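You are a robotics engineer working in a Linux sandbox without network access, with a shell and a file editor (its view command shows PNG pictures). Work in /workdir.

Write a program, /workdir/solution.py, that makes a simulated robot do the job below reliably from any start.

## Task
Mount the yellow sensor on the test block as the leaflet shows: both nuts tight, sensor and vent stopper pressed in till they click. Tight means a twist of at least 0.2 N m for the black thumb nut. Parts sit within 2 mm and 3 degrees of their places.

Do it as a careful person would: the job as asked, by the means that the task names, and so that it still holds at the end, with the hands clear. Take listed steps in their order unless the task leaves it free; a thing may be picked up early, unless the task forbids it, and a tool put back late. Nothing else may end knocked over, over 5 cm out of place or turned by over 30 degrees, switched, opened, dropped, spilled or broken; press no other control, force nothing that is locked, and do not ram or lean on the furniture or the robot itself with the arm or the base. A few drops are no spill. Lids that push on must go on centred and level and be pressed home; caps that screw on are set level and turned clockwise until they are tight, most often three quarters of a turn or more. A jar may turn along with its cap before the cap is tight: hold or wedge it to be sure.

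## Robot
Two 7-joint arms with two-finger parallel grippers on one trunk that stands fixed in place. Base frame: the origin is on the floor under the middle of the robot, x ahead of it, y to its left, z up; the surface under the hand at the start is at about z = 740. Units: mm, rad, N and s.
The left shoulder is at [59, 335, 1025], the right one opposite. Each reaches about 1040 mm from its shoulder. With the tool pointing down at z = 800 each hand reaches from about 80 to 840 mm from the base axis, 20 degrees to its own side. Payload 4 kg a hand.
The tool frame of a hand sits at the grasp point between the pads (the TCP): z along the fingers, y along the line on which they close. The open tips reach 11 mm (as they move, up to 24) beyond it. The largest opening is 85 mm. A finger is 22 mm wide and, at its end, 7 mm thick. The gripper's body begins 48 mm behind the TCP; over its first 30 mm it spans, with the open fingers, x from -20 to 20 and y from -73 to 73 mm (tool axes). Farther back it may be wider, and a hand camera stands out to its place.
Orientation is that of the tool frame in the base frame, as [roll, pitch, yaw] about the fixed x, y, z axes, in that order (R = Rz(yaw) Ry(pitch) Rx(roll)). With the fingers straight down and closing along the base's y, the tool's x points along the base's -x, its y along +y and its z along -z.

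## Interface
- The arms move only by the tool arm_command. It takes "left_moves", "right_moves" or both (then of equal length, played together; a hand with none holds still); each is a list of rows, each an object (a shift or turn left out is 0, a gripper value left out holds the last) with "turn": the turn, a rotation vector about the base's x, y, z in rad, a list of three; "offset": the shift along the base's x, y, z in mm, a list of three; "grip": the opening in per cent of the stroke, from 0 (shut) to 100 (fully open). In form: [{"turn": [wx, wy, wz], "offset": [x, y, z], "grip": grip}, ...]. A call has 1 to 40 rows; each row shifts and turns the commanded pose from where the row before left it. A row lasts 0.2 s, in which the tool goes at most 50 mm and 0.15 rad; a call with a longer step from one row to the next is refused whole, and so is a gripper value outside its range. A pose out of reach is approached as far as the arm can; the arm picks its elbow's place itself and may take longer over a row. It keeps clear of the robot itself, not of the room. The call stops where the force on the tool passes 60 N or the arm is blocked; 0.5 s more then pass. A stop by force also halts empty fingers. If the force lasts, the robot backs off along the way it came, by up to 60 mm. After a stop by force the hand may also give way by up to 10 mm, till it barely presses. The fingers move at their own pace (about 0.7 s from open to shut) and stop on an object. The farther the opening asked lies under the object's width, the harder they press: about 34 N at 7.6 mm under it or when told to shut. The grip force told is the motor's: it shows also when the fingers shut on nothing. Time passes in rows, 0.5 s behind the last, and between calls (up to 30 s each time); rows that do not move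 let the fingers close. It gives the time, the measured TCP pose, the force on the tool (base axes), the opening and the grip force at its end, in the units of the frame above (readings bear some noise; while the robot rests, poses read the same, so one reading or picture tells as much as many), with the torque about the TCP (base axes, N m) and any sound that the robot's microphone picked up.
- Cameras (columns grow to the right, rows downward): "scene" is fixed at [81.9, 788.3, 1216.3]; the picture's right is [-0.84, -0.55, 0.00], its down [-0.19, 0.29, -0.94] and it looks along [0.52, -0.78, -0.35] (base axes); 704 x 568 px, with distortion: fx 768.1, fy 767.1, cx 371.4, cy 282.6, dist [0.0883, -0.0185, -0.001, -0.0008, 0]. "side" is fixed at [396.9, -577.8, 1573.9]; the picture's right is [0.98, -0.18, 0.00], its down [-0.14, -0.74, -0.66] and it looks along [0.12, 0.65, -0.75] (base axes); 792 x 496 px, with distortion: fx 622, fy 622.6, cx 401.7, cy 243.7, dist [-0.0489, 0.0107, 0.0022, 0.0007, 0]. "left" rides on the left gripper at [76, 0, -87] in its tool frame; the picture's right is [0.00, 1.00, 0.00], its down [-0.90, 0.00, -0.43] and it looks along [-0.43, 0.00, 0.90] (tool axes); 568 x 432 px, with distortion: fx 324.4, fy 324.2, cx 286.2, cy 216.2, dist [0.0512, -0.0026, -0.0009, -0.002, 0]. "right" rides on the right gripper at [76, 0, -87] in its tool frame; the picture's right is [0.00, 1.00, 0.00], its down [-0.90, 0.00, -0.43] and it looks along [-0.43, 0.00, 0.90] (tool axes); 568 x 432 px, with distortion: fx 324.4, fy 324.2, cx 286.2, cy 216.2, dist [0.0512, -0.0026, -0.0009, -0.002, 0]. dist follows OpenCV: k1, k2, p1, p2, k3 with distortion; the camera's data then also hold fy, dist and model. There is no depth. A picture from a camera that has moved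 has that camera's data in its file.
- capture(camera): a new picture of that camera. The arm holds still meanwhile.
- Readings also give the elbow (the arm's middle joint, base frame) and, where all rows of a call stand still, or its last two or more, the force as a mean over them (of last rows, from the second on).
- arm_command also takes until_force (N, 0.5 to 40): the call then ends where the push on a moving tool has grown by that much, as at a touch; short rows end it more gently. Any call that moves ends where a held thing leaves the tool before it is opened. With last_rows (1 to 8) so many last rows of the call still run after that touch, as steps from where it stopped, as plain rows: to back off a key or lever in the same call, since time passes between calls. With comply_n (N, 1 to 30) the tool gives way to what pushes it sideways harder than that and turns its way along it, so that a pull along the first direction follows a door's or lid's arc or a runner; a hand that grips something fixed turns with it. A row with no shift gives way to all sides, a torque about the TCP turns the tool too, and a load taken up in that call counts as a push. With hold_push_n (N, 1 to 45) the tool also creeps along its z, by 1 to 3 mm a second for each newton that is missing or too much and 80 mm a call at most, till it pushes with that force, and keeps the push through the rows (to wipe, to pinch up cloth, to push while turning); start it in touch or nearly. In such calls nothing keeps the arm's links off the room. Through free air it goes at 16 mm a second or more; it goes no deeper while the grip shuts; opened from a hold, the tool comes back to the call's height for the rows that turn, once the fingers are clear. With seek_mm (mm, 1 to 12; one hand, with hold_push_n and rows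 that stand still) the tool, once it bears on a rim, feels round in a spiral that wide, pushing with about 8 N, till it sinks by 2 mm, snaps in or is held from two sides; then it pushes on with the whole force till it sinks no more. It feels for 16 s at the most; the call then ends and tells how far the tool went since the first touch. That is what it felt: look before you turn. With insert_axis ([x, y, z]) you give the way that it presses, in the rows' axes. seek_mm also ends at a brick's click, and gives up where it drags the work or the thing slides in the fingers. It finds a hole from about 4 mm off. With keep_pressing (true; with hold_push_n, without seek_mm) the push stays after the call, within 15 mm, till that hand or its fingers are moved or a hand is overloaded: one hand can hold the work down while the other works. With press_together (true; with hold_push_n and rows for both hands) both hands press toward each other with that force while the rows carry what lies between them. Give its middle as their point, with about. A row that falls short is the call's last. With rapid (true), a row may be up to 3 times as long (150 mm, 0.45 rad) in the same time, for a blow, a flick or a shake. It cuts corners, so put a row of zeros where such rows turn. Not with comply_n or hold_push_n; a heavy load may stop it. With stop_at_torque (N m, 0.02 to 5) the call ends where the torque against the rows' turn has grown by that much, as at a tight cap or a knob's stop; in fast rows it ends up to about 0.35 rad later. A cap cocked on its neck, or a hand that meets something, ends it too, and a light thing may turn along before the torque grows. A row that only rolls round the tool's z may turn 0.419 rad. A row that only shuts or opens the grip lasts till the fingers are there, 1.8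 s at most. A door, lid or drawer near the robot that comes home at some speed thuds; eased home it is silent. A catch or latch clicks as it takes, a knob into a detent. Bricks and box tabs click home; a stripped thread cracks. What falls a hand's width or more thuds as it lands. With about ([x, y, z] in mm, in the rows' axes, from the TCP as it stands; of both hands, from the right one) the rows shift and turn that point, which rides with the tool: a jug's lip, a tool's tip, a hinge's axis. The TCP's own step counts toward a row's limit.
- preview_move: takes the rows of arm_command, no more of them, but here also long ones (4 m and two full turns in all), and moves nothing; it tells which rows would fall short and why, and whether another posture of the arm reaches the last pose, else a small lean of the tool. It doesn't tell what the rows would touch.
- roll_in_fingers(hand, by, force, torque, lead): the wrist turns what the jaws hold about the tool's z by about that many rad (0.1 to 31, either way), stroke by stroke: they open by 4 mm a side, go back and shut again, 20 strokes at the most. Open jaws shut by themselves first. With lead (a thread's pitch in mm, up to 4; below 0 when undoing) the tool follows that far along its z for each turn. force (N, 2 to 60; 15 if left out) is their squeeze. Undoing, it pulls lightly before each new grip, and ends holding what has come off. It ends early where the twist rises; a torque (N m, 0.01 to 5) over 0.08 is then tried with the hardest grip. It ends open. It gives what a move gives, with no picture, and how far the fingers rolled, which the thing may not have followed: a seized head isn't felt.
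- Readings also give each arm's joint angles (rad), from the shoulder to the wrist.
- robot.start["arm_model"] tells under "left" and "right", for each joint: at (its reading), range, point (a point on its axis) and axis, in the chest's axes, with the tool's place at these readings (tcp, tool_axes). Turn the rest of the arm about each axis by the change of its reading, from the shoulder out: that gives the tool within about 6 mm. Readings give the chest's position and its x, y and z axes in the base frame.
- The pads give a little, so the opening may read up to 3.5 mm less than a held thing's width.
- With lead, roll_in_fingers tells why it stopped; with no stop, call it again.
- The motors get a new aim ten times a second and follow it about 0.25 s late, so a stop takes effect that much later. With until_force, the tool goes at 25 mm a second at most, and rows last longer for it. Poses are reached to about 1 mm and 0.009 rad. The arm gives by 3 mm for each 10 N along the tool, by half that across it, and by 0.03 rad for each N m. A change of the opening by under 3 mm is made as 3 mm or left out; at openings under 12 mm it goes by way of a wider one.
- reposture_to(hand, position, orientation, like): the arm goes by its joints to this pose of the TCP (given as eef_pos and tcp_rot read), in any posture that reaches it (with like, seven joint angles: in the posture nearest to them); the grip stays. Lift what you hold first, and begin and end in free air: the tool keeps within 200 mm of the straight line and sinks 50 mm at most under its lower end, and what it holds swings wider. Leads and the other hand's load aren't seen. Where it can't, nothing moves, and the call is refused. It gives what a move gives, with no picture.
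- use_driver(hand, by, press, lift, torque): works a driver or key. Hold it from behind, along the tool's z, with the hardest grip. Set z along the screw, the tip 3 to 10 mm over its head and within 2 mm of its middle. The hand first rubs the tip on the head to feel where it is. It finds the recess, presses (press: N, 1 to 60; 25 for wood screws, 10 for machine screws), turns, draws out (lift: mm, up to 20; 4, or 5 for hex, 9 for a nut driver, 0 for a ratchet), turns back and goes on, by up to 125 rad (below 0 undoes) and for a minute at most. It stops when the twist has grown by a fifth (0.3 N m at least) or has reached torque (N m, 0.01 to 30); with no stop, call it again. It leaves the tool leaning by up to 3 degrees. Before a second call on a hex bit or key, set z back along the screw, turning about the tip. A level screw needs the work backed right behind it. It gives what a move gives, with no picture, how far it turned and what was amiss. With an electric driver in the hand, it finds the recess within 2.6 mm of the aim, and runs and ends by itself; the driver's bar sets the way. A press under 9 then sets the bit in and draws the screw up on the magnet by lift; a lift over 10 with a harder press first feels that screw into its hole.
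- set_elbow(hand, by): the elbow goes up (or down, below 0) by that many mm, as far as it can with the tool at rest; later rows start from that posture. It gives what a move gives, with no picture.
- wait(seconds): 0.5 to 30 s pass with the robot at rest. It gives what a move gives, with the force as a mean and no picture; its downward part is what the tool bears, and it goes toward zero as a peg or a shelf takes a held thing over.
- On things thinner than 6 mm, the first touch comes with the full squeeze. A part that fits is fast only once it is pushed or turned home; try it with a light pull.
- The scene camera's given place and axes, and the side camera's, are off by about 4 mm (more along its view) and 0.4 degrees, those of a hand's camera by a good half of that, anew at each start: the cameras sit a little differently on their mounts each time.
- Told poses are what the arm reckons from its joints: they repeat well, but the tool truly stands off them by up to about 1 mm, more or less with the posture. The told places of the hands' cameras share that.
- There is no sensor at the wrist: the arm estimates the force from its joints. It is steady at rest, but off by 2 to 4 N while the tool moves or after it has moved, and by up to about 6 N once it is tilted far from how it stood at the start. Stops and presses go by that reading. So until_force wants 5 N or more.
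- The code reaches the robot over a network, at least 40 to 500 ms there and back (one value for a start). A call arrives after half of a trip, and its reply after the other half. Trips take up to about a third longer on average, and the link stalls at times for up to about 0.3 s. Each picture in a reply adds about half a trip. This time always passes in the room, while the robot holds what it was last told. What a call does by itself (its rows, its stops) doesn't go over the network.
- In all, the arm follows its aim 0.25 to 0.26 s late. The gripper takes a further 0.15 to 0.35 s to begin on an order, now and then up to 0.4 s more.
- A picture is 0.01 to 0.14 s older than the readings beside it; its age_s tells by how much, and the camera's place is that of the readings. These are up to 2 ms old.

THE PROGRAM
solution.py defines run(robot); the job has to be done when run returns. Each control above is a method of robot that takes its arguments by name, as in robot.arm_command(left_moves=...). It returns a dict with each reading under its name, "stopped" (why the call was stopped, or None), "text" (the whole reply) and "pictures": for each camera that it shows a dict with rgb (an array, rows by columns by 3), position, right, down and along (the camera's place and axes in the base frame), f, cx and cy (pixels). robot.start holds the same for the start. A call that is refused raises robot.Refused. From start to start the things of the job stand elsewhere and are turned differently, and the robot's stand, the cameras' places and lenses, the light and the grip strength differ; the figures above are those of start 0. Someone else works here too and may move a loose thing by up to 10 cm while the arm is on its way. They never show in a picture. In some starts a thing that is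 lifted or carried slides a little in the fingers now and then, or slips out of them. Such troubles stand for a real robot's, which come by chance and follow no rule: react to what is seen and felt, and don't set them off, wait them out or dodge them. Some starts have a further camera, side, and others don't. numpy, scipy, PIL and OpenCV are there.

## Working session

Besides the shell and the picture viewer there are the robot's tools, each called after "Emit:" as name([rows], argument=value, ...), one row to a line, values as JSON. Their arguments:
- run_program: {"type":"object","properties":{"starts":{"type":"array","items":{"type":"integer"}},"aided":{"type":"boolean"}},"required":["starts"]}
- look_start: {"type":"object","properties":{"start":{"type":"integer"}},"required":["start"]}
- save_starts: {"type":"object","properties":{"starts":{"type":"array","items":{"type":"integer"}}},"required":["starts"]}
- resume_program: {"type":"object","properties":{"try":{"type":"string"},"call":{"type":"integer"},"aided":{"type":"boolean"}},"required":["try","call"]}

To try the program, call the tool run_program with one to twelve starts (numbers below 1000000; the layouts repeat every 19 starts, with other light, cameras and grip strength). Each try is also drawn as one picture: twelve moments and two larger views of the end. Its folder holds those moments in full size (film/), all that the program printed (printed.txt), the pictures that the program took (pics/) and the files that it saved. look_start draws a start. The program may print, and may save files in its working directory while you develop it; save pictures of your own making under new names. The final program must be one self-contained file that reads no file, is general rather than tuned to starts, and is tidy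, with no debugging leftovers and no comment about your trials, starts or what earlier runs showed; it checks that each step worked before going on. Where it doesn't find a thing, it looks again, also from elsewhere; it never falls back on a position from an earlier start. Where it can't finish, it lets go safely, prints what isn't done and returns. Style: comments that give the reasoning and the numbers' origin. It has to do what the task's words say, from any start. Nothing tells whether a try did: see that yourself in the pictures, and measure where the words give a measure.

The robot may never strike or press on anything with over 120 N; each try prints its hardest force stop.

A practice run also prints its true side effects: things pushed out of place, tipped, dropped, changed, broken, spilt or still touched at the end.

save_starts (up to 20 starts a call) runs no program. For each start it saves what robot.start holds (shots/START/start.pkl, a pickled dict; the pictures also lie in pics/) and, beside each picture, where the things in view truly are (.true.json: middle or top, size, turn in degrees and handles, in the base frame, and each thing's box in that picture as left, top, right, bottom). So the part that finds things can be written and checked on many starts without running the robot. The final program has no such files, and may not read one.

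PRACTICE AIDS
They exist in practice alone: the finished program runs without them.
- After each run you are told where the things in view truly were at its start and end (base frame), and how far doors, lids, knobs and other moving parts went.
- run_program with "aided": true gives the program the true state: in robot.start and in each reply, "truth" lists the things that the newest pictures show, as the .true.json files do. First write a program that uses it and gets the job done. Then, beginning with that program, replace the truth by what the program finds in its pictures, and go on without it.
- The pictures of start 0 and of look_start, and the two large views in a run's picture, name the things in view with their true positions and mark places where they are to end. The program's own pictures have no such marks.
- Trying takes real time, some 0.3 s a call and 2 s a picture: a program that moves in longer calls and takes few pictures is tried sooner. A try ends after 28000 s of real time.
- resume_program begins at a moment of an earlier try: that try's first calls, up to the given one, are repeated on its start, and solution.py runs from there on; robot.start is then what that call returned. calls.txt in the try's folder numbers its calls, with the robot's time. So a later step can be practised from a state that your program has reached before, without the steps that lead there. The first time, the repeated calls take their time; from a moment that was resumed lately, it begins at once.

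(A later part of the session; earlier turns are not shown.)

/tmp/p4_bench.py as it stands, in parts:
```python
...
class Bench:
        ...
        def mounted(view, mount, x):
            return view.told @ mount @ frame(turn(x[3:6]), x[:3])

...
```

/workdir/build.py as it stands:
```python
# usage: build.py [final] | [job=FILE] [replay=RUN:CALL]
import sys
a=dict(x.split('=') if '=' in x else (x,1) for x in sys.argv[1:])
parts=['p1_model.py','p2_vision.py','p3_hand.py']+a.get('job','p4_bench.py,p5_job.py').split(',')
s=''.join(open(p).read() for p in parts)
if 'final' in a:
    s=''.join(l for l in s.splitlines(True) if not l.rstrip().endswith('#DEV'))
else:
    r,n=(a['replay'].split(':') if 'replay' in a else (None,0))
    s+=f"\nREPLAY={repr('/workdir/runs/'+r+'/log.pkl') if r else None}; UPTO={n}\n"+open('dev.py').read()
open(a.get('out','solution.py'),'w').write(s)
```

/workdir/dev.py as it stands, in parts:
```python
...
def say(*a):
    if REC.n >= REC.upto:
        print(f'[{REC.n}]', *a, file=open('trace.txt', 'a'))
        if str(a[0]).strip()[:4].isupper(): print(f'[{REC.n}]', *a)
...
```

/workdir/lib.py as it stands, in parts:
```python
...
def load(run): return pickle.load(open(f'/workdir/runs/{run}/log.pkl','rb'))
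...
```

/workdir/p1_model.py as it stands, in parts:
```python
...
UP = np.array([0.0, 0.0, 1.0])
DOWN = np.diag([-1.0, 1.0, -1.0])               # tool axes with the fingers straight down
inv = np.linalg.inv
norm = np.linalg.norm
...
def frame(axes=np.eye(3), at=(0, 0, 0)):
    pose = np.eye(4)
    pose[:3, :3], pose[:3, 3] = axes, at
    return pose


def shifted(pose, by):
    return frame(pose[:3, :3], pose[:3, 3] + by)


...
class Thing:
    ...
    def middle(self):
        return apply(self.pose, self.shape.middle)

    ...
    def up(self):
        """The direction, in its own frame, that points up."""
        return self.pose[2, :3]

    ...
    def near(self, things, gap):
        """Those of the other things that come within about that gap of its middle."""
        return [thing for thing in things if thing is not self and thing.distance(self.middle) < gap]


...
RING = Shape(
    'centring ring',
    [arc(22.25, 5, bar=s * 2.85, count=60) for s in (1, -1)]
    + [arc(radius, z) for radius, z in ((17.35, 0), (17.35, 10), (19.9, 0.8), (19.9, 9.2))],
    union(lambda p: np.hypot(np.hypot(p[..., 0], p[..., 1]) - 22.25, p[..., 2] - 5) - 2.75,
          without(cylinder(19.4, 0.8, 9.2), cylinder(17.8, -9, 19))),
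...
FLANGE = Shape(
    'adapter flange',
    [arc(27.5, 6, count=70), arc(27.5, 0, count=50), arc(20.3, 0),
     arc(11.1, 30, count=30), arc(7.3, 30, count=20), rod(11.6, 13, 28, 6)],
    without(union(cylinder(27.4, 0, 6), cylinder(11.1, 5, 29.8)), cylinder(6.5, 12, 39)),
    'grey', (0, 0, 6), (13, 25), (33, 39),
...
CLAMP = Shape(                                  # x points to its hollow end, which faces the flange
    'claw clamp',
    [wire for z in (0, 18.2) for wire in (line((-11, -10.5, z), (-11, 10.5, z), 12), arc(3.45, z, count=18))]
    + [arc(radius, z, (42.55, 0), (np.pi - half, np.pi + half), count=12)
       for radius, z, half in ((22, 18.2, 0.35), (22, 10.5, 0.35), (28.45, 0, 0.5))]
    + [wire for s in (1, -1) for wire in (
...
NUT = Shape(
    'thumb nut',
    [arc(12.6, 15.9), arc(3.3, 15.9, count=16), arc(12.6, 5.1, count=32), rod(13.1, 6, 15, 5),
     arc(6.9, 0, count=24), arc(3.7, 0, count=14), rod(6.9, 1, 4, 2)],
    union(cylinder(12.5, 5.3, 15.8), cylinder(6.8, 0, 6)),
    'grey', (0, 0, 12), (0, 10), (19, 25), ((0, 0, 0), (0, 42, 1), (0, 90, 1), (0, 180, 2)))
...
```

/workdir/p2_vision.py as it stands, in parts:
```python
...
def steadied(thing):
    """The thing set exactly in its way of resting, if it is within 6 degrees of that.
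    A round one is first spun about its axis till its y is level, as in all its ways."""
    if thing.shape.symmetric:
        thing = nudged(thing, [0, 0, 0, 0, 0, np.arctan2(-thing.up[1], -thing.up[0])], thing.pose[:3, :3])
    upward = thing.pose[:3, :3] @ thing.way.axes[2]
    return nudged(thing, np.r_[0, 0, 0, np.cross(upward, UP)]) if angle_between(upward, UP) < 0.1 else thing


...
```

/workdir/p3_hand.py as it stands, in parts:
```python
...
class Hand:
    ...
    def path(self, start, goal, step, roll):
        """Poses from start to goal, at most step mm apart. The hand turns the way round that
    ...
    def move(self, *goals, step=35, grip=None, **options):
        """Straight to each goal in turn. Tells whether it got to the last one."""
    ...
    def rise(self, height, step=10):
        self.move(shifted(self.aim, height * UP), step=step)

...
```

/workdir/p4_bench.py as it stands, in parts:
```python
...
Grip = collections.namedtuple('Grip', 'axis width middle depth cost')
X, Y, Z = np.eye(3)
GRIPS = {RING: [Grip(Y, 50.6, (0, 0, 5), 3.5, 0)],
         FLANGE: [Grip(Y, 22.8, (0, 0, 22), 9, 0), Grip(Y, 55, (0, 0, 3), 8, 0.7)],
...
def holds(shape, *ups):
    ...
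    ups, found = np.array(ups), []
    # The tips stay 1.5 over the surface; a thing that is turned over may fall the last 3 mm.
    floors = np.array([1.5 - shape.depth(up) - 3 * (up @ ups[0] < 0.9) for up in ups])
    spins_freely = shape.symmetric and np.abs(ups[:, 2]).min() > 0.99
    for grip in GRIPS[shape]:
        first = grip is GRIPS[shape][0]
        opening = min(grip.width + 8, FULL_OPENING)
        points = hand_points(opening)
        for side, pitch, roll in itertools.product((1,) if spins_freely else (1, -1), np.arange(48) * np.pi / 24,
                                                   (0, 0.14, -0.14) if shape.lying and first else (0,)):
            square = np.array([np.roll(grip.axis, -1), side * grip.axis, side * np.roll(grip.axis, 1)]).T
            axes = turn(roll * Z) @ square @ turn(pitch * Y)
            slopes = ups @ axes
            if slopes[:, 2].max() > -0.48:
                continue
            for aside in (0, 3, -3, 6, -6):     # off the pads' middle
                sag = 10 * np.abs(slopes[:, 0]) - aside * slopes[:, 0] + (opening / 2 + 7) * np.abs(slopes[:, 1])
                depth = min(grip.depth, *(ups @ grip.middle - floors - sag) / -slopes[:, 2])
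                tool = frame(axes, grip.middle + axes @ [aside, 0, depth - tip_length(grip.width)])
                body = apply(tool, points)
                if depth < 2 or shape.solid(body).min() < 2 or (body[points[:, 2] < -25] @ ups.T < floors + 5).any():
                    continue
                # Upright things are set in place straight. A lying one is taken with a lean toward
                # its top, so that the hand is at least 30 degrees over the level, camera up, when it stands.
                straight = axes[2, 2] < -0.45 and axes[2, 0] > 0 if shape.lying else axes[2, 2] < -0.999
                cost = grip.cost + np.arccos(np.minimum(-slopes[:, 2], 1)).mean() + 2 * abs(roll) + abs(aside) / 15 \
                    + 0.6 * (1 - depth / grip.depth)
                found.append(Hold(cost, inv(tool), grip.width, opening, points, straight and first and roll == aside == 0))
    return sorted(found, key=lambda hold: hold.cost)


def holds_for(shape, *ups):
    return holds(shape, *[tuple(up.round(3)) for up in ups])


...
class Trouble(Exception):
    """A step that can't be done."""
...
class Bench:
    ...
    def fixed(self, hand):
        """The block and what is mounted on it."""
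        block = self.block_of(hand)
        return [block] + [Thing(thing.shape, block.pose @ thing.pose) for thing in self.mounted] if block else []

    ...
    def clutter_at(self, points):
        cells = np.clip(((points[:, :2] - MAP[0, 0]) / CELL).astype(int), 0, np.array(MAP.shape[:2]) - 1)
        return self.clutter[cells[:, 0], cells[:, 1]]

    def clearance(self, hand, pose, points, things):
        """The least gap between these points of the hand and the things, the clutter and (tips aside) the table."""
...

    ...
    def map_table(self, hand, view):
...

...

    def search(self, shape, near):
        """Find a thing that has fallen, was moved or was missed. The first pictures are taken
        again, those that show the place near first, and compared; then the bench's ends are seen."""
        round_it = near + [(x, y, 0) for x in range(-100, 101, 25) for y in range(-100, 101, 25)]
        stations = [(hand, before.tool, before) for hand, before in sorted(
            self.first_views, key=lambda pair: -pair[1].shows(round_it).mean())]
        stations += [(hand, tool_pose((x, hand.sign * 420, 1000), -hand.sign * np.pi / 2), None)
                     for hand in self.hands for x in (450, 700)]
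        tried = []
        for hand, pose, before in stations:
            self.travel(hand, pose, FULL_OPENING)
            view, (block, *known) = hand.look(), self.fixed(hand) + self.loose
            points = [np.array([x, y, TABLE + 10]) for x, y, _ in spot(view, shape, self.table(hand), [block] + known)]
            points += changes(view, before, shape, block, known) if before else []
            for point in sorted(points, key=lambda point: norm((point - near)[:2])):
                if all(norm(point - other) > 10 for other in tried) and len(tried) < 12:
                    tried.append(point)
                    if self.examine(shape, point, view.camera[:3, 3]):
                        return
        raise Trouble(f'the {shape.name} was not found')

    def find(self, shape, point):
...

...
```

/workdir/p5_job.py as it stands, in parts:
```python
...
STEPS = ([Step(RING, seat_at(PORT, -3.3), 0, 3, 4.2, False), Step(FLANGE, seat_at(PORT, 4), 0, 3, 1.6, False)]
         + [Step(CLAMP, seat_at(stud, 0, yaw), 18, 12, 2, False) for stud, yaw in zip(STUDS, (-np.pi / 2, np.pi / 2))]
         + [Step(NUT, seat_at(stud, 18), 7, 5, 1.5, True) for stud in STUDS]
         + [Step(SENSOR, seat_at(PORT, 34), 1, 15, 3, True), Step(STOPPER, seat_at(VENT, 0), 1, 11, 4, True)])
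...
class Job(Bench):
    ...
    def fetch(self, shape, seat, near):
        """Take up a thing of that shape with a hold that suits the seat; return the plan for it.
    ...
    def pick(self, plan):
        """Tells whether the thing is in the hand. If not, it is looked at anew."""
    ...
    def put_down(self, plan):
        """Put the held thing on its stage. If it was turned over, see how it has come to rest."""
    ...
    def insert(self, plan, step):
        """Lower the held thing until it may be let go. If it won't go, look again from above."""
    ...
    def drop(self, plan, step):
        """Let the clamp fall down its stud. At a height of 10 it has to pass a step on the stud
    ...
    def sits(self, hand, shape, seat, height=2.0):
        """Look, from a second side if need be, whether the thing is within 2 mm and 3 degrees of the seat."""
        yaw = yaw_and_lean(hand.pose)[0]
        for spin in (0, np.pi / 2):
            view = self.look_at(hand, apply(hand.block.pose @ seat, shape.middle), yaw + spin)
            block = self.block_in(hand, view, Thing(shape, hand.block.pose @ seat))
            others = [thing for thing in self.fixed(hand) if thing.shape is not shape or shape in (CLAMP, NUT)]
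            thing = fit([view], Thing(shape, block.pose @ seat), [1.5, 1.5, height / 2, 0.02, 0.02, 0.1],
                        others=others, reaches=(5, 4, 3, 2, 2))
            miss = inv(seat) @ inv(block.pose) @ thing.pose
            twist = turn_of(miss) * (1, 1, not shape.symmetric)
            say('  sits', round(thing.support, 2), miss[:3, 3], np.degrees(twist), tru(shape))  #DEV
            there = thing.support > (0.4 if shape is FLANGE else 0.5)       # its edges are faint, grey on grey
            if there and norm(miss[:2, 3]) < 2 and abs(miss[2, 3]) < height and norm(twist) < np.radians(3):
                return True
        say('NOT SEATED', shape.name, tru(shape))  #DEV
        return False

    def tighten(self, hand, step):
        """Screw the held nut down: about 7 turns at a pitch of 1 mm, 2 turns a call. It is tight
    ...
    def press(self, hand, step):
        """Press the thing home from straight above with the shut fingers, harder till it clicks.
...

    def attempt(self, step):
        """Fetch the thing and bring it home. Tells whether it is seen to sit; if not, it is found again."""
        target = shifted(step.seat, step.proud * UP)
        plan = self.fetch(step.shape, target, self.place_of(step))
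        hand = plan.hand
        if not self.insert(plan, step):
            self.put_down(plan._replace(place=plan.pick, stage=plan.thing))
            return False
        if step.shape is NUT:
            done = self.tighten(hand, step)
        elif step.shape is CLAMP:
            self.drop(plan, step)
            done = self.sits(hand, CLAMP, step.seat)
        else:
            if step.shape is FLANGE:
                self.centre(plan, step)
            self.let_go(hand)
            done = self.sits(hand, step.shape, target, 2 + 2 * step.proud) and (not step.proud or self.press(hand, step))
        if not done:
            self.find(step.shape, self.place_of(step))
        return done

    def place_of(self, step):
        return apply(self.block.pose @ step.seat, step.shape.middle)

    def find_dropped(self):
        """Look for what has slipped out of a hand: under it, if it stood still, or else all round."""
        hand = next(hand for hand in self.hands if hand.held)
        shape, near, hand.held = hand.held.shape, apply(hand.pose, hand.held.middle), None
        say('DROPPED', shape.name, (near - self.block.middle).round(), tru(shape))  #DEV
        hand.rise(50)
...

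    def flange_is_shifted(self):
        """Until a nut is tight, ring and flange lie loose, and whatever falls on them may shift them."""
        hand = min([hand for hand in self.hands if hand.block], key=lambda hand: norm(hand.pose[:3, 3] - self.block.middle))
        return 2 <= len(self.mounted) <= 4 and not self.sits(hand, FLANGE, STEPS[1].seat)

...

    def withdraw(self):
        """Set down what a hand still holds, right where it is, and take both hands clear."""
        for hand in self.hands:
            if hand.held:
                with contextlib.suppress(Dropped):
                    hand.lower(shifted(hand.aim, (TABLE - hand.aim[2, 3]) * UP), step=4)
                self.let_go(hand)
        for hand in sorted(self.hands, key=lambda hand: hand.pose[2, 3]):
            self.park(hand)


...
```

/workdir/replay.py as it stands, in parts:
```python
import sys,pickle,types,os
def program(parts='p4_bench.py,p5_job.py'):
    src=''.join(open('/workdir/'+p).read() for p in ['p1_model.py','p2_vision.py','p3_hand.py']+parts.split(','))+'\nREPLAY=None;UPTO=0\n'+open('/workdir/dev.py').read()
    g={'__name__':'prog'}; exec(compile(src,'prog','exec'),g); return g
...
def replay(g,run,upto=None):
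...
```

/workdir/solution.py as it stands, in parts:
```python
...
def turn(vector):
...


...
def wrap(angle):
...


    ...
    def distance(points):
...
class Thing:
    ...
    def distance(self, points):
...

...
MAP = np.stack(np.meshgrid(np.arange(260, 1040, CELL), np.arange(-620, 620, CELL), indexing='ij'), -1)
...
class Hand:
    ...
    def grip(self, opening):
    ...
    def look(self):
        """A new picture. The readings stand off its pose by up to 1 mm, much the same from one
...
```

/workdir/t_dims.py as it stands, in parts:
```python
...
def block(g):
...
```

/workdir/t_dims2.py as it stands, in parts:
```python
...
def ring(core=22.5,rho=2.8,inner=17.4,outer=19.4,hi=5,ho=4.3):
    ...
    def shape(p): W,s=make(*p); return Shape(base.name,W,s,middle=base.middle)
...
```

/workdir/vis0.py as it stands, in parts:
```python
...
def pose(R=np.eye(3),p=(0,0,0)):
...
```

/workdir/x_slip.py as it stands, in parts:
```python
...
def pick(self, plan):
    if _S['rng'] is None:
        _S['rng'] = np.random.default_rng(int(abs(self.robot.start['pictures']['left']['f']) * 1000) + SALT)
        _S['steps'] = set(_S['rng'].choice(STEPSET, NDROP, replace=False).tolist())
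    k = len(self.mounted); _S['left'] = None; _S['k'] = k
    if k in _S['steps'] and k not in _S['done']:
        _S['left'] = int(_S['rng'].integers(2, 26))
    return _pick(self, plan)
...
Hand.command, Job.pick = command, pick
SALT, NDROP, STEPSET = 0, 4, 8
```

```bash
cd /workdir; cut -c1-220 runs/035_start29/trace.txt; tail -12 runs/035_start27/trace.txt | cut -c1-220; ls runs/035_start29/pics | grep png | tail -6
```

```text
[23] right calibrated 0.9 [ 0.16  0.01 -0.01] [ 0.12 -1.01  0.59] block [580.28  14.71 774.6 ]
[32] left calibrated 0.88 [-0.33 -0.15  0.02] [-1.53  2.3  -0.87] block [580.14  14.34 774.78]
[32] survey [] []
[34] centring ring left 0.85 [434.01 -46.81 747.77] 0.72 err [ 0.  -0.8  0.8] w 50.6 lean [0. 0.] stage None
[37]   grip 50.4 17.2
[39] DROPPED centring ring [-41.  -6.  48.] (495,-30,747 y-168 t8)
[47]   examine centring ring [501.49 -35.36 750.6 ] (0.71, np.float64(180.0), array([ 0.7, -0.5,  0.5])) (497,-40,745 y-132 t0)
[245]   lowered [-0.02  0.12  3.17] [-0.1 -0.1  1.4]
[249]   sits 0.8 [ 0.09 -0.15  0.7 ] [ 0.12  0.29 -0.  ] (580,-70,776 y-32 t0)
[254]   examine centring ring [580.75 -69.58 778.09] (0.76, np.float64(0.0), array([0.4, 0.1, 0.5])) (580,-70,776 y-32 t0)
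[257] centring ring left 5.14 [580.9  -69.75 778.47] 0.84 err [0.9 0.3 0.5] w 50.6 lean [0. 0.] stage (array([470., 320.]), 0)
[260]   grip 49.6 18.2
[263]   in hand 0.73 0.73 0.74 [ 0.27 -0.02 -0.21] [ 0.  0. -0.] true [ 0.4 -0.1  1. ] (469,319,767 y11 t0)
[269] centring ring left 1.02 [470.35 320.42 747.41] 0.73 err [1.3 0.4 0.4] w 50.6 lean [0. 0.] stage None
[272]   grip 50.6 17.3
[275]   in hand 0.75 0.75 0.75 [ 0.44 -0.04 -0.46] [-0.1 -0.1 -0. ] true [ 0.4 -0.1  0.3] (580,-71,791 y-20 t1)
[277]   lowered [ 0.42 -0.36  3.  ] [-0.4 -0.3  2.4]
[281]   sits 0.8 [-0.19 -0.05  0.65] [ 0.02  0.12 -0.  ] (580,-70,776 y-20 t0)
[286]   examine centring ring [580.75 -69.58 778.09] (0.74, np.float64(0.0), array([-0. ,  0.2,  0.2])) (580,-70,776 y-20 t0)
039_left.png
042_left.png
045_left.png
056_right.png
059_right.png
061_right.png
```

```bash
cd /workdir && python3 - <<'E'
s=open('p2_vision.py').read()
s=s.replace('''    A round one is first spun about its axis till its y is level, as in all its ways."""
''','''    A round one is first spun about its axis till its y is level, as in all its ways."""
    if thing.shape is RING and thing.up[2] < 0:             # it is the same either way up
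        thing = Thing(RING, thing.pose @ frame(DOWN, 10 * UP))
''')
open('p2_vision.py','w').write(s)
s=open('p4_bench.py').read()
s=s.replace("GRIPS = {RING: [Grip(Y, 50.6, (0, 0, 5), 3.5, 0)],","GRIPS = {RING: [Grip(Y, 50.6, (0, 0, 5), 3.5, 0), Grip(Y, 11.7, (0, 19.25, 5), 3.5, 0.9)],")
open('p4_bench.py','w').write(s)
s=open('p5_job.py').read()
old=s[s.index("    def attempt(self, step):"):s.index("    def place_of(self, step):")]
new='''    def attempt(self, step):
        """Fetch the thing and bring it home. Tells whether that worked; if not, it is found again.
        Ring and flange are looked at afterwards, by base_is_shifted."""
        target = shifted(step.seat, step.proud * UP)
        plan = self.fetch(step.shape, target, self.place_of(step))
        hand, done = plan.hand, True
        for either in self.hands:
            either.heard_click = False
        if not self.insert(plan, step):
            self.put_down(plan._replace(place=plan.pick, stage=plan.thing))
            return False
        if step.shape is RING:
            self.let_go(hand)
        elif step.shape is FLANGE:
            self.centre(plan, step)
            self.let_go(hand)
        elif step.shape is CLAMP:
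            self.drop(plan, step)
            done = self.sits(hand, CLAMP, step.seat)
        elif step.shape is NUT:
            done = self.tighten(hand, step)
        else:
            self.let_go(hand)
            done = self.sits(hand, step.shape, target, height=4) and self.press(hand, step)
        if not done:
            self.find(step.shape, self.place_of(step))
        return done

'''
s=s.replace(old,new)
old=s[s.index("    def flange_is_shifted(self):"):s.index("    def withdraw(self):")]
new='''    def base_is_shifted(self):
        """Until a nut is tight, ring and flange lie loose, and whatever touches them may shift
        them. Look at the upper one, unless a fallen part covers it."""
        if not self.mounted or self.count_mounted(NUT):
            return False
        step = STEPS[min(len(self.mounted), 2) - 1]
        hand = min([hand for hand in self.hands if hand.block], key=lambda hand: norm(hand.pose[:3, 3] - self.block.middle))
        return not Thing(step.shape, self.block.pose @ step.seat).near(self.loose, 10) \\
            and not self.sits(hand, step.shape, step.seat)

    def assemble(self):
        """Go through the steps of the leaflet; a step that fails is begun again. While ring or
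        flange are out of place, what lies on top is taken off and put aside."""
        for _ in range(4 * len(STEPS)):
            try:
                while self.base_is_shifted():
                    self.mounted.pop()
                    step = STEPS[len(self.mounted)]
                    self.find(step.shape, self.place_of(step))
                    self.fetch(step.shape, None, self.place_of(step))
                step = STEPS[len(self.mounted)]
                if self.attempt(step):
                    self.mounted.append(Thing(step.shape, step.seat))
            except Dropped:
                self.find_dropped()
            if len(self.mounted) == len(STEPS):
                return
        raise Trouble(f'the {step.shape.name} does not go into its place')

'''
new=new.replace("if not self.mounted or self.count_mounted(NUT):","if not self.mounted or any(thing.shape is NUT for thing in self.mounted):")
s=s.replace(old,new)
s=s.replace("""            others = [thing for thing in self.fixed(hand) if thing.shape is not shape or shape in (CLAMP, NUT)]
""","""            others = [thing for thing in self.fixed(hand) if thing.shape is not shape or shape in (CLAMP, NUT)]
            others += Thing(shape, block.pose @ seat).near(self.loose, 40)
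""")
open('p5_job.py','w').write(s)
E
cat > x_undo.py <<'E'

# test: the ring and the flange are each once left beside their seats; later the flange is taken to be shifted
_centre, _sits, _lg, _U = Job.centre, Job.sits, Job.let_go, {'centre': 0, 'shift': 0, 'ring': 0}
def aside(hand, lo, hi):
    r = np.random.default_rng(REC.n + int(hand.pose[0, 3] * 10)); a = r.uniform(-0.6, 0.6) + np.pi * r.integers(2)
    hand.rise(6); hand.move(shifted(hand.aim, r.uniform(lo, hi) * np.array([np.cos(a), np.sin(a), 0])))
def centre(self, plan, step):
    _centre(self, plan, step)
    if not _U['centre']:
        _U['centre'] = 1; aside(plan.hand, 3, 9)
def let_go(hand):
    if hand.held and hand.held.shape is RING and hand.pose[2, 3] > 780 and not _U['ring']:
        _U['ring'] = 1; aside(hand, 3, 9)
    _lg(hand)
def sits(self, hand, shape, seat, height=2.0):
    if shape is FLANGE and _U['shift'] != 2 and (_U['shift'] or len(self.mounted) == 4):
        _U['shift'] = 1 + (len(self.mounted) == 2); say('UNDO', len(self.mounted)); return False
    return _sits(self, hand, shape, seat, height)
Job.centre, Job.sits, Job.let_go = centre, sits, staticmethod(let_go)
E
python3 build.py job=p4_bench.py,p5_job.py,x_undo.py; python3 - <<'E'
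import sys; sys.path.insert(0,'/workdir')
from replay import *
g=program(); import numpy as np
H=g['holds_for'](g['RING'],g['UP'],g['UP']); print(len(H),[(round(h.cost,2),h.width) for h in H][:40:3])
t=g['steadied'](g['Thing'](g['RING'],g['frame'](g['turn']([3.1,0,0]),[1,2,10]))); print(t.pose.round(2),t.bottom)
E
```

```text
18 [(np.float64(0.0), 50.6), (np.float64(0.35), 50.6), (np.float64(0.4), 50.6), (np.float64(0.62), 50.6), (np.float64(0.82), 50.6), (np.float64(1.03), 50.6)]
[[-0.   -1.   -0.    1.  ]
 [ 1.   -0.    0.    1.88]
 [-0.    0.    1.    0.  ]
 [ 0.    0.    0.    1.  ]] 0.0023871444562325863
```

Emit:
run_program(starts=[29,27,28], aided=true)

```text
start 29: the program ran to its end; ended at 225 s after 76 calls; force stops 0; side effects: none; picture: runs/036_start29/film.png
truly, at the start (base frame, mm): centring ring middle [434.0, -46.0, 745.0], turned -161.0 degrees; adapter flange middle [461.0, 231.0, 755.0], turned -171.0 degrees; claw clamp middle [454.0, 52.0, 749.0], turned 65.0 degrees; claw clamp middle [705.0, 91.0, 749.0], turned 150.0 degrees; black thumb nut middle [451.0, 120.0, 748.0], turned -122.0 degrees; black thumb nut middle [731.0, -153.0, 748.0], turned -98.0 degrees; yellow sensor middle [574.0, 241.0, 756.0], turned 74.0 degrees; vent stopper middle [647.0, 160.0, 749.0], turned -166.0 degrees; red scrap tray middle [610.0, 510.0, 754.0], turned -90.0 degrees; sensor stand middle [693.0, 216.0, 751.0], turned -97.0 degrees
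truly, at the end (base frame, mm): centring ring middle [572.0, 29.0, 779.0], turned -165.0 degrees; adapter flange middle [461.0, 231.0, 755.0], turned -171.0 degrees; claw clamp middle [454.0, 52.0, 749.0], turned 65.0 degrees; claw clamp middle [705.0, 91.0, 749.0], turned 150.0 degrees; black thumb nut middle [451.0, 120.0, 748.0], turned -122.0 degrees; black thumb nut middle [731.0, -153.0, 748.0], turned -98.0 degrees; yellow sensor middle [574.0, 241.0, 756.0], turned 74.0 degrees; vent stopper middle [647.0, 160.0, 749.0], turned -166.0 degrees; silver end plate middle [430.0, -660.0, 755.0], turned -90.0 degrees; red scrap tray middle [610.0, 510.0, 754.0], turned -90.0 degrees; black middle plate middle [430.0, -780.0, 745.0], turned -90.0 degrees; thin stator middle [530.0, -780.0, 749.0], turned -90.0 degrees
[38]   PICK FAILED True 58.4 [ 0.77  0.31 -0.21] (474,-116,745 y-163 t0)
[68] NOT SEATED centring ring (572,29,779 y-165 t11)
Stopped: the centring ring lies where no hand can take it. Not mounted: centring ring, adapter flange, claw clamp, claw clamp, thumb nut, thumb nut, yellow sensor, vent stopper
cpu 56 calls 76

start 27: the program ran to its end; ended at 1258 s after 427 calls; force stops 0; side effects: none; picture: runs/036_start27/film.png
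truly, at the start (base frame, mm): centring ring middle [633.0, 76.0, 745.0], turned -32.0 degrees; adapter flange middle [392.0, -75.0, 755.0], turned 51.0 degrees; claw clamp middle [586.0, -263.0, 749.0], turned 163.0 degrees; claw clamp middle [633.0, -351.0, 749.0], turned -137.0 degrees; black thumb nut middle [698.0, -104.0, 748.0], turned 37.0 degrees; black thumb nut middle [733.0, -263.0, 748.0], turned 70.0 degrees; yellow sensor middle [538.0, 179.0, 756.0], turned -121.0 degrees; vent stopper middle [680.0, 182.0, 749.0], turned -11.0 degrees; sensor stand middle [720.0, 40.0, 751.0], turned -90.0 degrees; sensor leaflet middle [898.0, -97.0, 873.0], turned -94.0 degrees
truly, at the end (base frame, mm): centring ring middle [580.0, -70.0, 776.0], turned -80.0 degrees; adapter flange middle [580.0, -70.0, 793.0], turned 96.0 degrees; claw clamp middle [580.0, -34.0, 783.0], turned 90.0 degrees; claw clamp middle [580.0, -106.0, 783.0], turned -89.0 degrees; black thumb nut middle [580.0, -28.0, 800.0], turned 1.0 degrees; black thumb nut middle [580.0, -112.0, 800.0], turned 66.0 degrees; yellow sensor middle [580.0, -70.0, 832.0], turned 59.0 degrees; vent stopper middle [580.0, -162.0, 776.0], turned -153.0 degrees; red scrap tray middle [610.0, 410.0, 754.0], turned -90.0 degrees; silver end plate middle [430.0, -760.0, 755.0], turned -90.0 degrees
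[50] NOT SEATED centring ring (572,-70,779 y-46 t7)
[108] NOT SEATED adapter flange (590,-65,794 y66 t9)
[200] UNDO 4
[216] UNDO 3
[232] UNDO 2
cpu 198 calls 427

start 28: the program ran to its end; ended at 1297 s after 462 calls; force stops 0; side effects: none; picture: runs/036_start28/film.png
truly, at the start (base frame, mm): centring ring middle [434.0, 8.0, 745.0], turned -13.0 degrees; adapter flange middle [745.0, -23.0, 755.0], turned -127.0 degrees; claw clamp middle [594.0, -147.0, 749.0], turned -4.0 degrees; claw clamp middle [481.0, -153.0, 749.0], turned -120.0 degrees; black thumb nut middle [715.0, -188.0, 748.0], turned 1.0 degrees; black thumb nut middle [684.0, -119.0, 748.0], turned 122.0 degrees; yellow sensor middle [814.0, 275.0, 756.0], turned -110.0 degrees; vent stopper middle [461.0, 201.0, 749.0], turned 49.0 degrees; sensor stand middle [720.0, 140.0, 751.0], turned -90.0 degrees
truly, at the end (base frame, mm): centring ring middle [580.0, 30.0, 776.0], turned -33.0 degrees; adapter flange middle [580.0, 30.0, 793.0], turned -102.0 degrees; claw clamp middle [579.0, -6.0, 783.0], turned -90.0 degrees; claw clamp middle [580.0, 67.0, 783.0], turned 90.0 degrees; black thumb nut middle [580.0, -12.0, 800.0], turned 14.0 degrees; black thumb nut middle [580.0, 72.0, 800.0], turned 101.0 degrees; yellow sensor middle [580.0, 30.0, 832.0], turned 71.0 degrees; vent stopper middle [580.0, -62.0, 776.0], turned -132.0 degrees; silver end plate middle [430.0, -660.0, 755.0], turned -90.0 degrees; red scrap tray middle [610.0, 510.0, 754.0], turned -90.0 degrees; black middle plate middle [430.0, -780.0, 745.0], turned -90.0 degrees; thin stator middle [530.0, -780.0, 749.0], turned -90.0 degrees
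[55] NOT SEATED centring ring (570,29,779 y-30 t0)
[72] DROPPED centring ring [-200.  104.   -1.] (413,104,745 y-11 t0)
[145] NOT SEATED adapter flange (571,31,794 y-52 t8)
[237] UNDO 4
[253] UNDO 3
[270] UNDO 2
cpu 202 calls 462
```

```bash
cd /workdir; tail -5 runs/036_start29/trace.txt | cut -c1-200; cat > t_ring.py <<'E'
from replay import *
import numpy as np,pickle
g=program('p4_bench.py,p5_job.py,x_undo.py'); globals().update({k:v for k,v in g.items() if not k.startswith('__')})
_plan=Job.plan
def plan(self,thing,seat):
    p=_plan(self,thing,seat)
    if p is None and thing.shape is RING:
        print('no plan',thing.pose.round(2),thing.bottom-self.block.middle[2])
        H=holds_for(RING,thing.up,RING.ways[0].axes[2]); 
        for h in H:
            pose=thing.pose@inv(h.pose); print(round(h.cost,2),h.width,round(self.clearance(self.hands[0],pose,h.points,self.fixed(self.hands[0])),1),end=' | ')
        pickle.dump((thing.pose,self.block.pose),open('v/ring.pkl','wb'))
    return p
Job.plan=plan
replay(g,'036_start29',74)
E
timeout 550 python3 t_ring.py
```

```text
[58]   lowered [0.38 0.35 2.72] [-1.7 -2.8 12.4]
[66]   sits 0.37 [ 0.14  0.26 -0.11] [-0.74 -0.   -0.  ] (572,29,779 y-165 t11)
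[68]   sits 0.39 [-0.14  0.02 -0.02] [ 0.47 -0.59  0.  ] (572,29,779 y-165 t11)
[68] NOT SEATED centring ring (572,29,779 y-165 t11)
[73]   examine centring ring [580.01  29.19 778.59] (0.76, np.float64(11.0), array([-0.2, -0.6,  0.6])) (572,29,779 y-165 t11)
no plan [[  0.98  -0.07   0.19 570.82]
 [  0.07   1.     0.01  28.35]
 [ -0.19  -0.     0.98 774.73]
 [  0.     0.     0.     1.  ]] -3.509384438262714
0.1 50.6 -1.6 | 0.1 50.6 -1.6 | 0.3 50.6 -1.5 | 0.3 50.6 -1.7 | 0.3 50.6 -1.5 | 0.3 50.6 -1.7 | 0.32 50.6 -1.7 | 0.32 50.6 -1.7 | 0.45 50.6 -1.7 | 0.45 50.6 -1.7 | 0.45 50.6 -0.8 | 0.45 50.6 -0.8 | 0.5 50.6 -1.7 | 0.5 50.6 -1.4 | 0.5 50.6 -1.7 | 0.5 50.6 -1.4 | 0.58 50.6 -1.4 | 0.58 50.6 -1.4 | 0.58 50.6 -1.5 | 0.58 50.6 -1.5 | 0.71 50.6 -1.7 | 0.71 50.6 -1.7 | 0.72 50.6 -0.2 | 0.72 50.6 -0.2 | 0.92 50.6 -1.7 | 0.92 50.6 -1.7 | 0.93 50.6 -1.5 | 0.93 50.6 -1.5 | 1.0 11.7 -1.9 | 1.0 11.7 -1.9 | 1.13 50.6 -1.7 | 1.13 50.6 -1.7 | 1.22 11.7 -1.9 | 1.22 11.7 -1.9 | 1.35 11.7 -1.7 | 1.35 11.7 -1.7 | Stopped: the centring ring lies where no hand can take it. Not mounted: centring ring, adapter flange, claw clamp, claw clamp, thumb nut, thumb nut, yellow sensor, vent stopper
```

```bash
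cd /workdir && python3 - <<'E'
s=open('p4_bench.py').read()
s=s.replace("""        for side, pitch, roll in itertools.product((1,) if spins_freely else (1, -1), np.arange(48) * np.pi / 24,
                                                   (0, 0.14, -0.14) if shape.lying and first else (0,)):
            square = np.array([np.roll(grip.axis, -1), side * grip.axis, side * np.roll(grip.axis, 1)]).T
            axes = turn(roll * Z) @ square @ turn(pitch * Y)
""","""        if shape.lying and first:
            rolls = (0, 0.14, -0.14)
        elif shape.symmetric and not spins_freely and ups[:, 2].min() > 0.85:     # askew, perhaps between the studs
            rolls = wrap(np.arange(8) * np.pi / 4)
        else:
            rolls = (0,)
        for side, pitch, roll in itertools.product((1,) if spins_freely else (1, -1), np.arange(48) * np.pi / 24, rolls):
            square = np.array([np.roll(grip.axis, -1), side * grip.axis, side * np.roll(grip.axis, 1)]).T
            axes, middle = turn(roll * Z) @ square @ turn(pitch * Y), turn(roll * Z) @ grip.middle
""")
s=s.replace("*(ups @ grip.middle - floors - sag)","*(ups @ middle - floors - sag)")
s=s.replace("tool = frame(axes, grip.middle + axes @","tool = frame(axes, middle + axes @")
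s=s.replace("+ 2 * abs(roll) + abs(aside) / 15","+ min(2 * abs(roll), 0.3) + abs(aside) / 15")
open('p4_bench.py','w').write(s)
E
python3 build.py job=p4_bench.py,p5_job.py,x_undo.py replay=036_start29:73
cat >> solution.py <<'E'
_att = Job.attempt
def attempt(self, step):
    if step.shape is FLANGE: raise Trouble('enough')
    return _att(self, step)
Job.attempt = attempt
E
```

```text
(no output)
```

Emit:
resume_program(try="036_start29", call=73, aided=true)

```text
start 29: the program ran to its end; ended at 819 s after 114 calls; force stops 0; side effects: none; picture: runs/037_start29/film.png
truly, at the start (base frame, mm): centring ring middle [434.0, -46.0, 745.0], turned -161.0 degrees; adapter flange middle [461.0, 231.0, 755.0], turned -171.0 degrees; claw clamp middle [454.0, 52.0, 749.0], turned 65.0 degrees; claw clamp middle [705.0, 91.0, 749.0], turned 150.0 degrees; black thumb nut middle [451.0, 120.0, 748.0], turned -122.0 degrees; black thumb nut middle [731.0, -153.0, 748.0], turned -98.0 degrees; yellow sensor middle [574.0, 241.0, 756.0], turned 74.0 degrees; vent stopper middle [647.0, 160.0, 749.0], turned -166.0 degrees; red scrap tray middle [610.0, 510.0, 754.0], turned -90.0 degrees; sensor stand middle [693.0, 216.0, 751.0], turned -97.0 degrees
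truly, at the end (base frame, mm): centring ring middle [547.0, 614.0, 747.0], turned 86.0 degrees; adapter flange middle [461.0, 231.0, 755.0], turned -171.0 degrees; claw clamp middle [454.0, 52.0, 749.0], turned 65.0 degrees; claw clamp middle [705.0, 91.0, 749.0], turned 150.0 degrees; black thumb nut middle [451.0, 120.0, 748.0], turned -122.0 degrees; black thumb nut middle [731.0, -153.0, 748.0], turned -98.0 degrees; yellow sensor middle [574.0, 241.0, 756.0], turned 74.0 degrees; vent stopper middle [647.0, 160.0, 749.0], turned -166.0 degrees; silver end plate middle [430.0, -660.0, 755.0], turned -90.0 degrees; red scrap tray middle [610.0, 510.0, 754.0], turned -90.0 degrees; black middle plate middle [430.0, -780.0, 745.0], turned -90.0 degrees; thin stator middle [530.0, -780.0, 749.0], turned -90.0 degrees
Stopped: the centring ring was not found. Not mounted: centring ring, adapter flange, claw clamp, claw clamp, thumb nut, thumb nut, yellow sensor, vent stopper
cpu 323 calls 187
```

```bash
cd /workdir && cut -c1-200 runs/037*/trace.txt
```

```text
[73]   examine centring ring [580.01  29.19 778.59] (0.76, np.float64(11.0), array([-0.2, -0.6,  0.6])) (572,29,779 y-165 t11)
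[75] centring ring left 4.13 [571.96  28.26 781.59] 0.75 err [-0.4 -0.7  0.6] w 11.7 lean [11.  0.] stage (array([ 470., -200.]), 0)
[78]   grip 11.6 17.5
[81]   in hand 0.45 0.64 0.65 [-0.87 -0.11  3.73] [-0.2  0.3 -0. ] true [-0.6 -1.4  0.3] (470,-199,767 y169 t1)
[90]   examine centring ring [ 470.   -200.    747.88] None (547,614,747 y86 t7)
[90]   examine centring ring [ 470.   -200.    772.88] None (547,614,747 y86 t7)
[96]   examine centring ring [538.   -61.   750.52] None (547,614,747 y86 t7)
[96]   examine centring ring [542.53 -61.88 775.52] None (547,614,747 y86 t7)
[100]   examine centring ring [583.13 -62.78 790.52] None (547,614,747 y86 t7)
[100]   examine centring ring [584.5  -63.63 815.52] None (547,614,747 y86 t7)
[104]   examine centring ring [ 805.5 -130.   750. ] None (547,614,747 y86 t7)
[104]   examine centring ring [ 790.35 -125.8   775.  ] None (547,614,747 y86 t7)
[108]   examine centring ring [ 527.14 -544.05  750.52] None (547,614,747 y86 t7)
[108]   examine centring ring [ 532.47 -509.35  775.52] None (547,614,747 y86 t7)
[112]   examine centring ring [ 822. -149.  750.] None (547,614,747 y86 t7)
[112]   examine centring ring [ 805.64 -143.4   775.  ] None (547,614,747 y86 t7)
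[116]   examine centring ring [ 859.   -151.67  750.  ] None (547,614,747 y86 t7)
[116]   examine centring ring [ 839.92 -145.87  775.  ] None (547,614,747 y86 t7)
[120]   examine centring ring [ 761.71 -543.96  750.52] None (547,614,747 y86 t7)
[120]   examine centring ring [ 749.76 -509.27  775.52] None (547,614,747 y86 t7)
[128]   examine centring ring [545.98 -47.06 750.88] None (547,614,747 y86 t7)
[128]   examine centring ring [549.9  -22.9  775.88] None (547,614,747 y86 t7)
[132]   examine centring ring [553.52  -2.8  787.76] None (547,614,747 y86 t7)
[132]   examine centring ring [557.22  20.24 812.76] None (547,614,747 y86 t7)
[136]   examine centring ring [ 379.32 -526.99  750.88] None (547,614,747 y86 t7)
[136]   examine centring ring [ 401.37 -450.65  775.88] None (547,614,747 y86 t7)
[140]   examine centring ring [ 313. -530.  750.] None (547,614,747 y86 t7)
[140]   examine centring ring [ 342.15 -453.62  775.  ] None (547,614,747 y86 t7)
[144]   examine centring ring [ 320.82 -547.01  750.88] None (547,614,747 y86 t7)
[144]   examine centring ring [ 349.23 -468.49  775.88] None (547,614,747 y86 t7)
```

```bash
cd /workdir && python3 - <<'E'
import pickle
L=pickle.load(open('/workdir/runs/037_start29/log.pkl','rb'))
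for n in range(78,90):
    name,k,r=L[n]
    if name=='capture': continue
    print(n,name[:7],{a:b for a,b in k.items() if 'moves' not in a},[x.get('grip') for x in k.get('left_moves',[])[:1]],r.get('left_eef_pos'),r.get('left_width'),r.get('left_grasp_force'),r.get('left_contact_force'),(r.get('stopped') or '')[:40],r.get('heard') or '',[(t['centre'],t['tilt']) for t in r.get('truth',[]) if 'ring' in t['name']])
E
```

```text
78 arm_com {} [8.470588235294116] [562.3, 42.9, 801.5] 11.6 17.5 [-1.7, -0.3, 1.2]   [([571.0, 29.0, 779.0], 11)]
79 arm_com {} [None] [563.1, 42.3, 837.6] 11.6 19.7 [-0.7, -0.3, -0.3]   [([572.0, 29.0, 815.0], 11)]
80 arm_com {} [None] [464.2, -180.6, 790.6] 11.2 18.4 [-0.7, -2.0, -1.4]   [([470.0, -199.0, 767.0], 1)]
82 arm_com {} [None] [464.5, -180.2, 777.2] 11.2 18.4 [-2.0, 0.5, -1.0]   [([470.0, -198.0, 754.0], 1)]
83 arm_com {'until_force': 8} [None] [464.6, -180.4, 768.5] 11.2 18.7 [0.1, -0.1, 1.0]   [([471.0, -199.0, 745.0], 1)]
84 arm_com {} [24.941176470588236] [464.5, -180.6, 767.9] 21.6 0.0 [0.8, -0.7, 0.7]   [([472.0, -204.0, 745.0], 0)]
85 arm_com {} [None] [465.0, -179.8, 787.9] 21.6 0.1 [-0.2, -1.6, -1.0]   [([472.0, -203.0, 765.0], 0)]
86 arm_com {} [None] [378.7, 481.0, 1018.6] 21.6 0.1 [-0.7, -0.4, -0.7]  thud [([547.0, 614.0, 747.0], 7)]
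87 arm_com {} [] [379.8, 480.5, 1019.0] 21.6 0.0 [-0.4, -0.9, -0.6]   [([547.0, 614.0, 747.0], 7)]
89 arm_com {} [] [379.7, 480.5, 1019.0] 21.6 0.0 [-0.8, -1.6, -0.8]   [([547.0, 614.0, 747.0], 7)]
```

```bash
cd /workdir && python3 - <<'E'
s=open('p4_bench.py').read()
s=s.replace("GRIPS = {RING: [Grip(Y, 50.6, (0, 0, 5), 3.5, 0), Grip(Y, 11.7, (0, 19.25, 5), 3.5, 0.9)],","GRIPS = {RING: [Grip(Y, 50.6, (0, 0, 5), 3.5, 0), Grip(Y, 50.6, (0, 0, 6.3), 2.2, 0.9)],")
s=s.replace("""            axes, middle = turn(roll * Z) @ square @ turn(pitch * Y), turn(roll * Z) @ grip.middle
""","""            axes = turn(roll * Z) @ square @ turn(pitch * Y)
""")
s=s.replace("*(ups @ middle - floors - sag)","*(ups @ grip.middle - floors - sag)")
s=s.replace("tool = frame(axes, middle + axes @","tool = frame(axes, grip.middle + axes @")
s=s.replace("""                if all(norm(point - other) > 10 for other in tried) and len(tried) < 12:
""","""                if all(norm(point - other) > 10 for other in tried) and len(tried) < 16 \\
                        and self.clutter_at(point[None])[0] < 30:      # not well inside clutter, or off the table
""")
open('p4_bench.py','w').write(s)
E
cat > t_ring.py <<'E'
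from replay import *
import numpy as np,pickle
g=program('p4_bench.py,p5_job.py,x_undo.py'); globals().update({k:v for k,v in g.items() if not k.startswith('__')})
_plan=Job.plan
def plan(self,thing,seat):
    p=_plan(self,thing,seat)
    if thing.shape is RING and g['REC'].n>70:
        print(p and (p.cost,p.hold.cost,p.hold.pose.round(2),p.pick.round(2)))
        print(self.clutter_at(np.array([[538,-61,0],[583,-62,0],[805,-130,0],[527,-544,0],[822,-149,0],[859,-151,0],[761,-544,0],[379,-527,0],[313,-530,0]])))
    return p
Job.plan=plan
replay(g,'036_start29',74)
E
timeout 550 python3 t_ring.py
```

```text
(np.float64(6.000134803605451), np.float64(1.3340414908858897), array([[ 0.7 ,  0.7 ,  0.13, -0.82],
       [ 0.71, -0.71,  0.  ,  0.  ],
       [ 0.09,  0.09, -0.99, 24.44],
       [ 0.  ,  0.  ,  0.  ,  1.  ]]), array([[  0.66,   0.74,  -0.11, 574.03],
       [  0.75,  -0.65,   0.08,  26.91],
       [ -0.01,  -0.14,  -0.99, 798.94],
       [  0.  ,   0.  ,   0.  ,   1.  ]]))
[ 0.    0.   22.73  0.   28.19 30.93  0.    0.    0.  ]
```

```bash
cd /workdir && python3 - <<'E'
s=open('p4_bench.py').read()
s=s.replace("""                if all(norm(point - other) > 10 for other in tried) and len(tried) < 16 \\
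                        and self.clutter_at(point[None])[0] < 30:      # not well inside clutter, or off the table
""","""                if self.on_bench(point) and all(norm(point - other) > 10 for other in tried) and len(tried) < 16:
""")
s=s.replace("""            view, (block, *known) = hand.look(), self.fixed(hand) + self.loose
""","""            view, (block, *known) = hand.look(), self.fixed(hand) + self.loose
            self.map_table(hand, view)
""")
s=s.replace('''    def search(self, shape, near):''','''    def on_bench(self, point):
        """Whether the point is by a known thing or has the table round it; beyond the edge it has under half."""
        return any(thing.distance(point) < 30 for thing in [self.block] + self.loose) \\
            or self.bare[norm(MAP - point[:2], axis=-1) < 60].mean() > 0.45

    def search(self, shape, near):''')
open('p4_bench.py','w').write(s)
E
python3 build.py job=p4_bench.py,p5_job.py,x_undo.py replay=036_start29:73
cat >> solution.py <<'E'
_att = Job.attempt
def attempt(self, step):
    if step.shape is FLANGE: raise Trouble('enough')
    return _att(self, step)
Job.attempt = attempt
E
```

```text
(no output)
```

Emit:
resume_program(try="036_start29", call=73, aided=true)

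```text
start 29: the program ran to its end; ended at 321 s after 37 calls; force stops 0; side effects: none; picture: runs/038_start29/film.png
truly, at the start (base frame, mm): centring ring middle [434.0, -46.0, 745.0], turned -161.0 degrees; adapter flange middle [461.0, 231.0, 755.0], turned -171.0 degrees; claw clamp middle [454.0, 52.0, 749.0], turned 65.0 degrees; claw clamp middle [705.0, 91.0, 749.0], turned 150.0 degrees; black thumb nut middle [451.0, 120.0, 748.0], turned -122.0 degrees; black thumb nut middle [731.0, -153.0, 748.0], turned -98.0 degrees; yellow sensor middle [574.0, 241.0, 756.0], turned 74.0 degrees; vent stopper middle [647.0, 160.0, 749.0], turned -166.0 degrees; red scrap tray middle [610.0, 510.0, 754.0], turned -90.0 degrees; sensor stand middle [693.0, 216.0, 751.0], turned -97.0 degrees
truly, at the end (base frame, mm): centring ring middle [580.0, 30.0, 776.0], turned 163.0 degrees; adapter flange middle [461.0, 231.0, 755.0], turned -171.0 degrees; claw clamp middle [454.0, 52.0, 749.0], turned 65.0 degrees; claw clamp middle [705.0, 91.0, 749.0], turned 150.0 degrees; black thumb nut middle [451.0, 120.0, 748.0], turned -122.0 degrees; black thumb nut middle [731.0, -153.0, 748.0], turned -98.0 degrees; yellow sensor middle [574.0, 241.0, 756.0], turned 74.0 degrees; vent stopper middle [647.0, 160.0, 749.0], turned -166.0 degrees; silver end plate middle [430.0, -660.0, 755.0], turned -90.0 degrees; red scrap tray middle [610.0, 510.0, 754.0], turned -90.0 degrees; black middle plate middle [430.0, -780.0, 745.0], turned -90.0 degrees; thin stator middle [530.0, -780.0, 749.0], turned -90.0 degrees
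Stopped: enough. Not mounted: adapter flange, claw clamp, claw clamp, thumb nut, thumb nut, yellow sensor, vent stopper
cpu 72 calls 110
```

```bash
cd /workdir && cut -c1-200 runs/038*/trace.txt
```

```text
[73]   examine centring ring [580.01  29.19 778.59] (0.76, np.float64(11.0), array([-0.2, -0.6,  0.6])) (572,29,779 y-165 t11)
[75] centring ring left 5.94 [572.11  28.59 781.59] 0.75 err [-0.3 -0.4  0.6] w 50.6 lean [8. 7.] stage (array([410., -80.]), 0)
[78]   grip 49.2 18.0
[81]   in hand 0.62 0.62 0.62 [-0.25  0.19  0.16] [-0.1  0.1 -0. ] true [-0.  -1.3  1.1] (411,-80,770 y155 t2)
[90]   examine centring ring [410.   -80.   747.88] (0.73, np.float64(0.0), array([ 0.2, -0.7,  0.3])) (411,-79,745 y154 t0)
[93] centring ring left 0.85 [410.99 -79.72 747.87] 0.68 err [-0.  -0.7  0.9] w 50.6 lean [0. 0.] stage None
[96]   grip 50.0 17.6
[99]   in hand 0.68 0.68 0.68 [-0.05 -0.01  0.23] [ 0.  -0.6  0. ] true [ 0.1 -0.5  0.6] (580,29,791 y164 t0)
[103]   lowered [ 0.57 -0.39  1.18] [-3.2  0.3  8.8]
[109]   sits 0.78 [ 0.66 -0.26  0.04] [0.08 0.71 0.  ] (580,30,776 y163 t0)
```

```bash
cd /workdir; sed -i 's/integers(2, 26)/integers(2, 17)/; s/SALT, NDROP, STEPSET = 0, 4, 8/SALT, NDROP, STEPSET = 1, 5, 8/' x_slip.py && python3 build.py job=p4_bench.py,p5_job.py,x_slip.py; mkdir -p old3; cp p?_*.py old3/
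```

```text
(no output)
```

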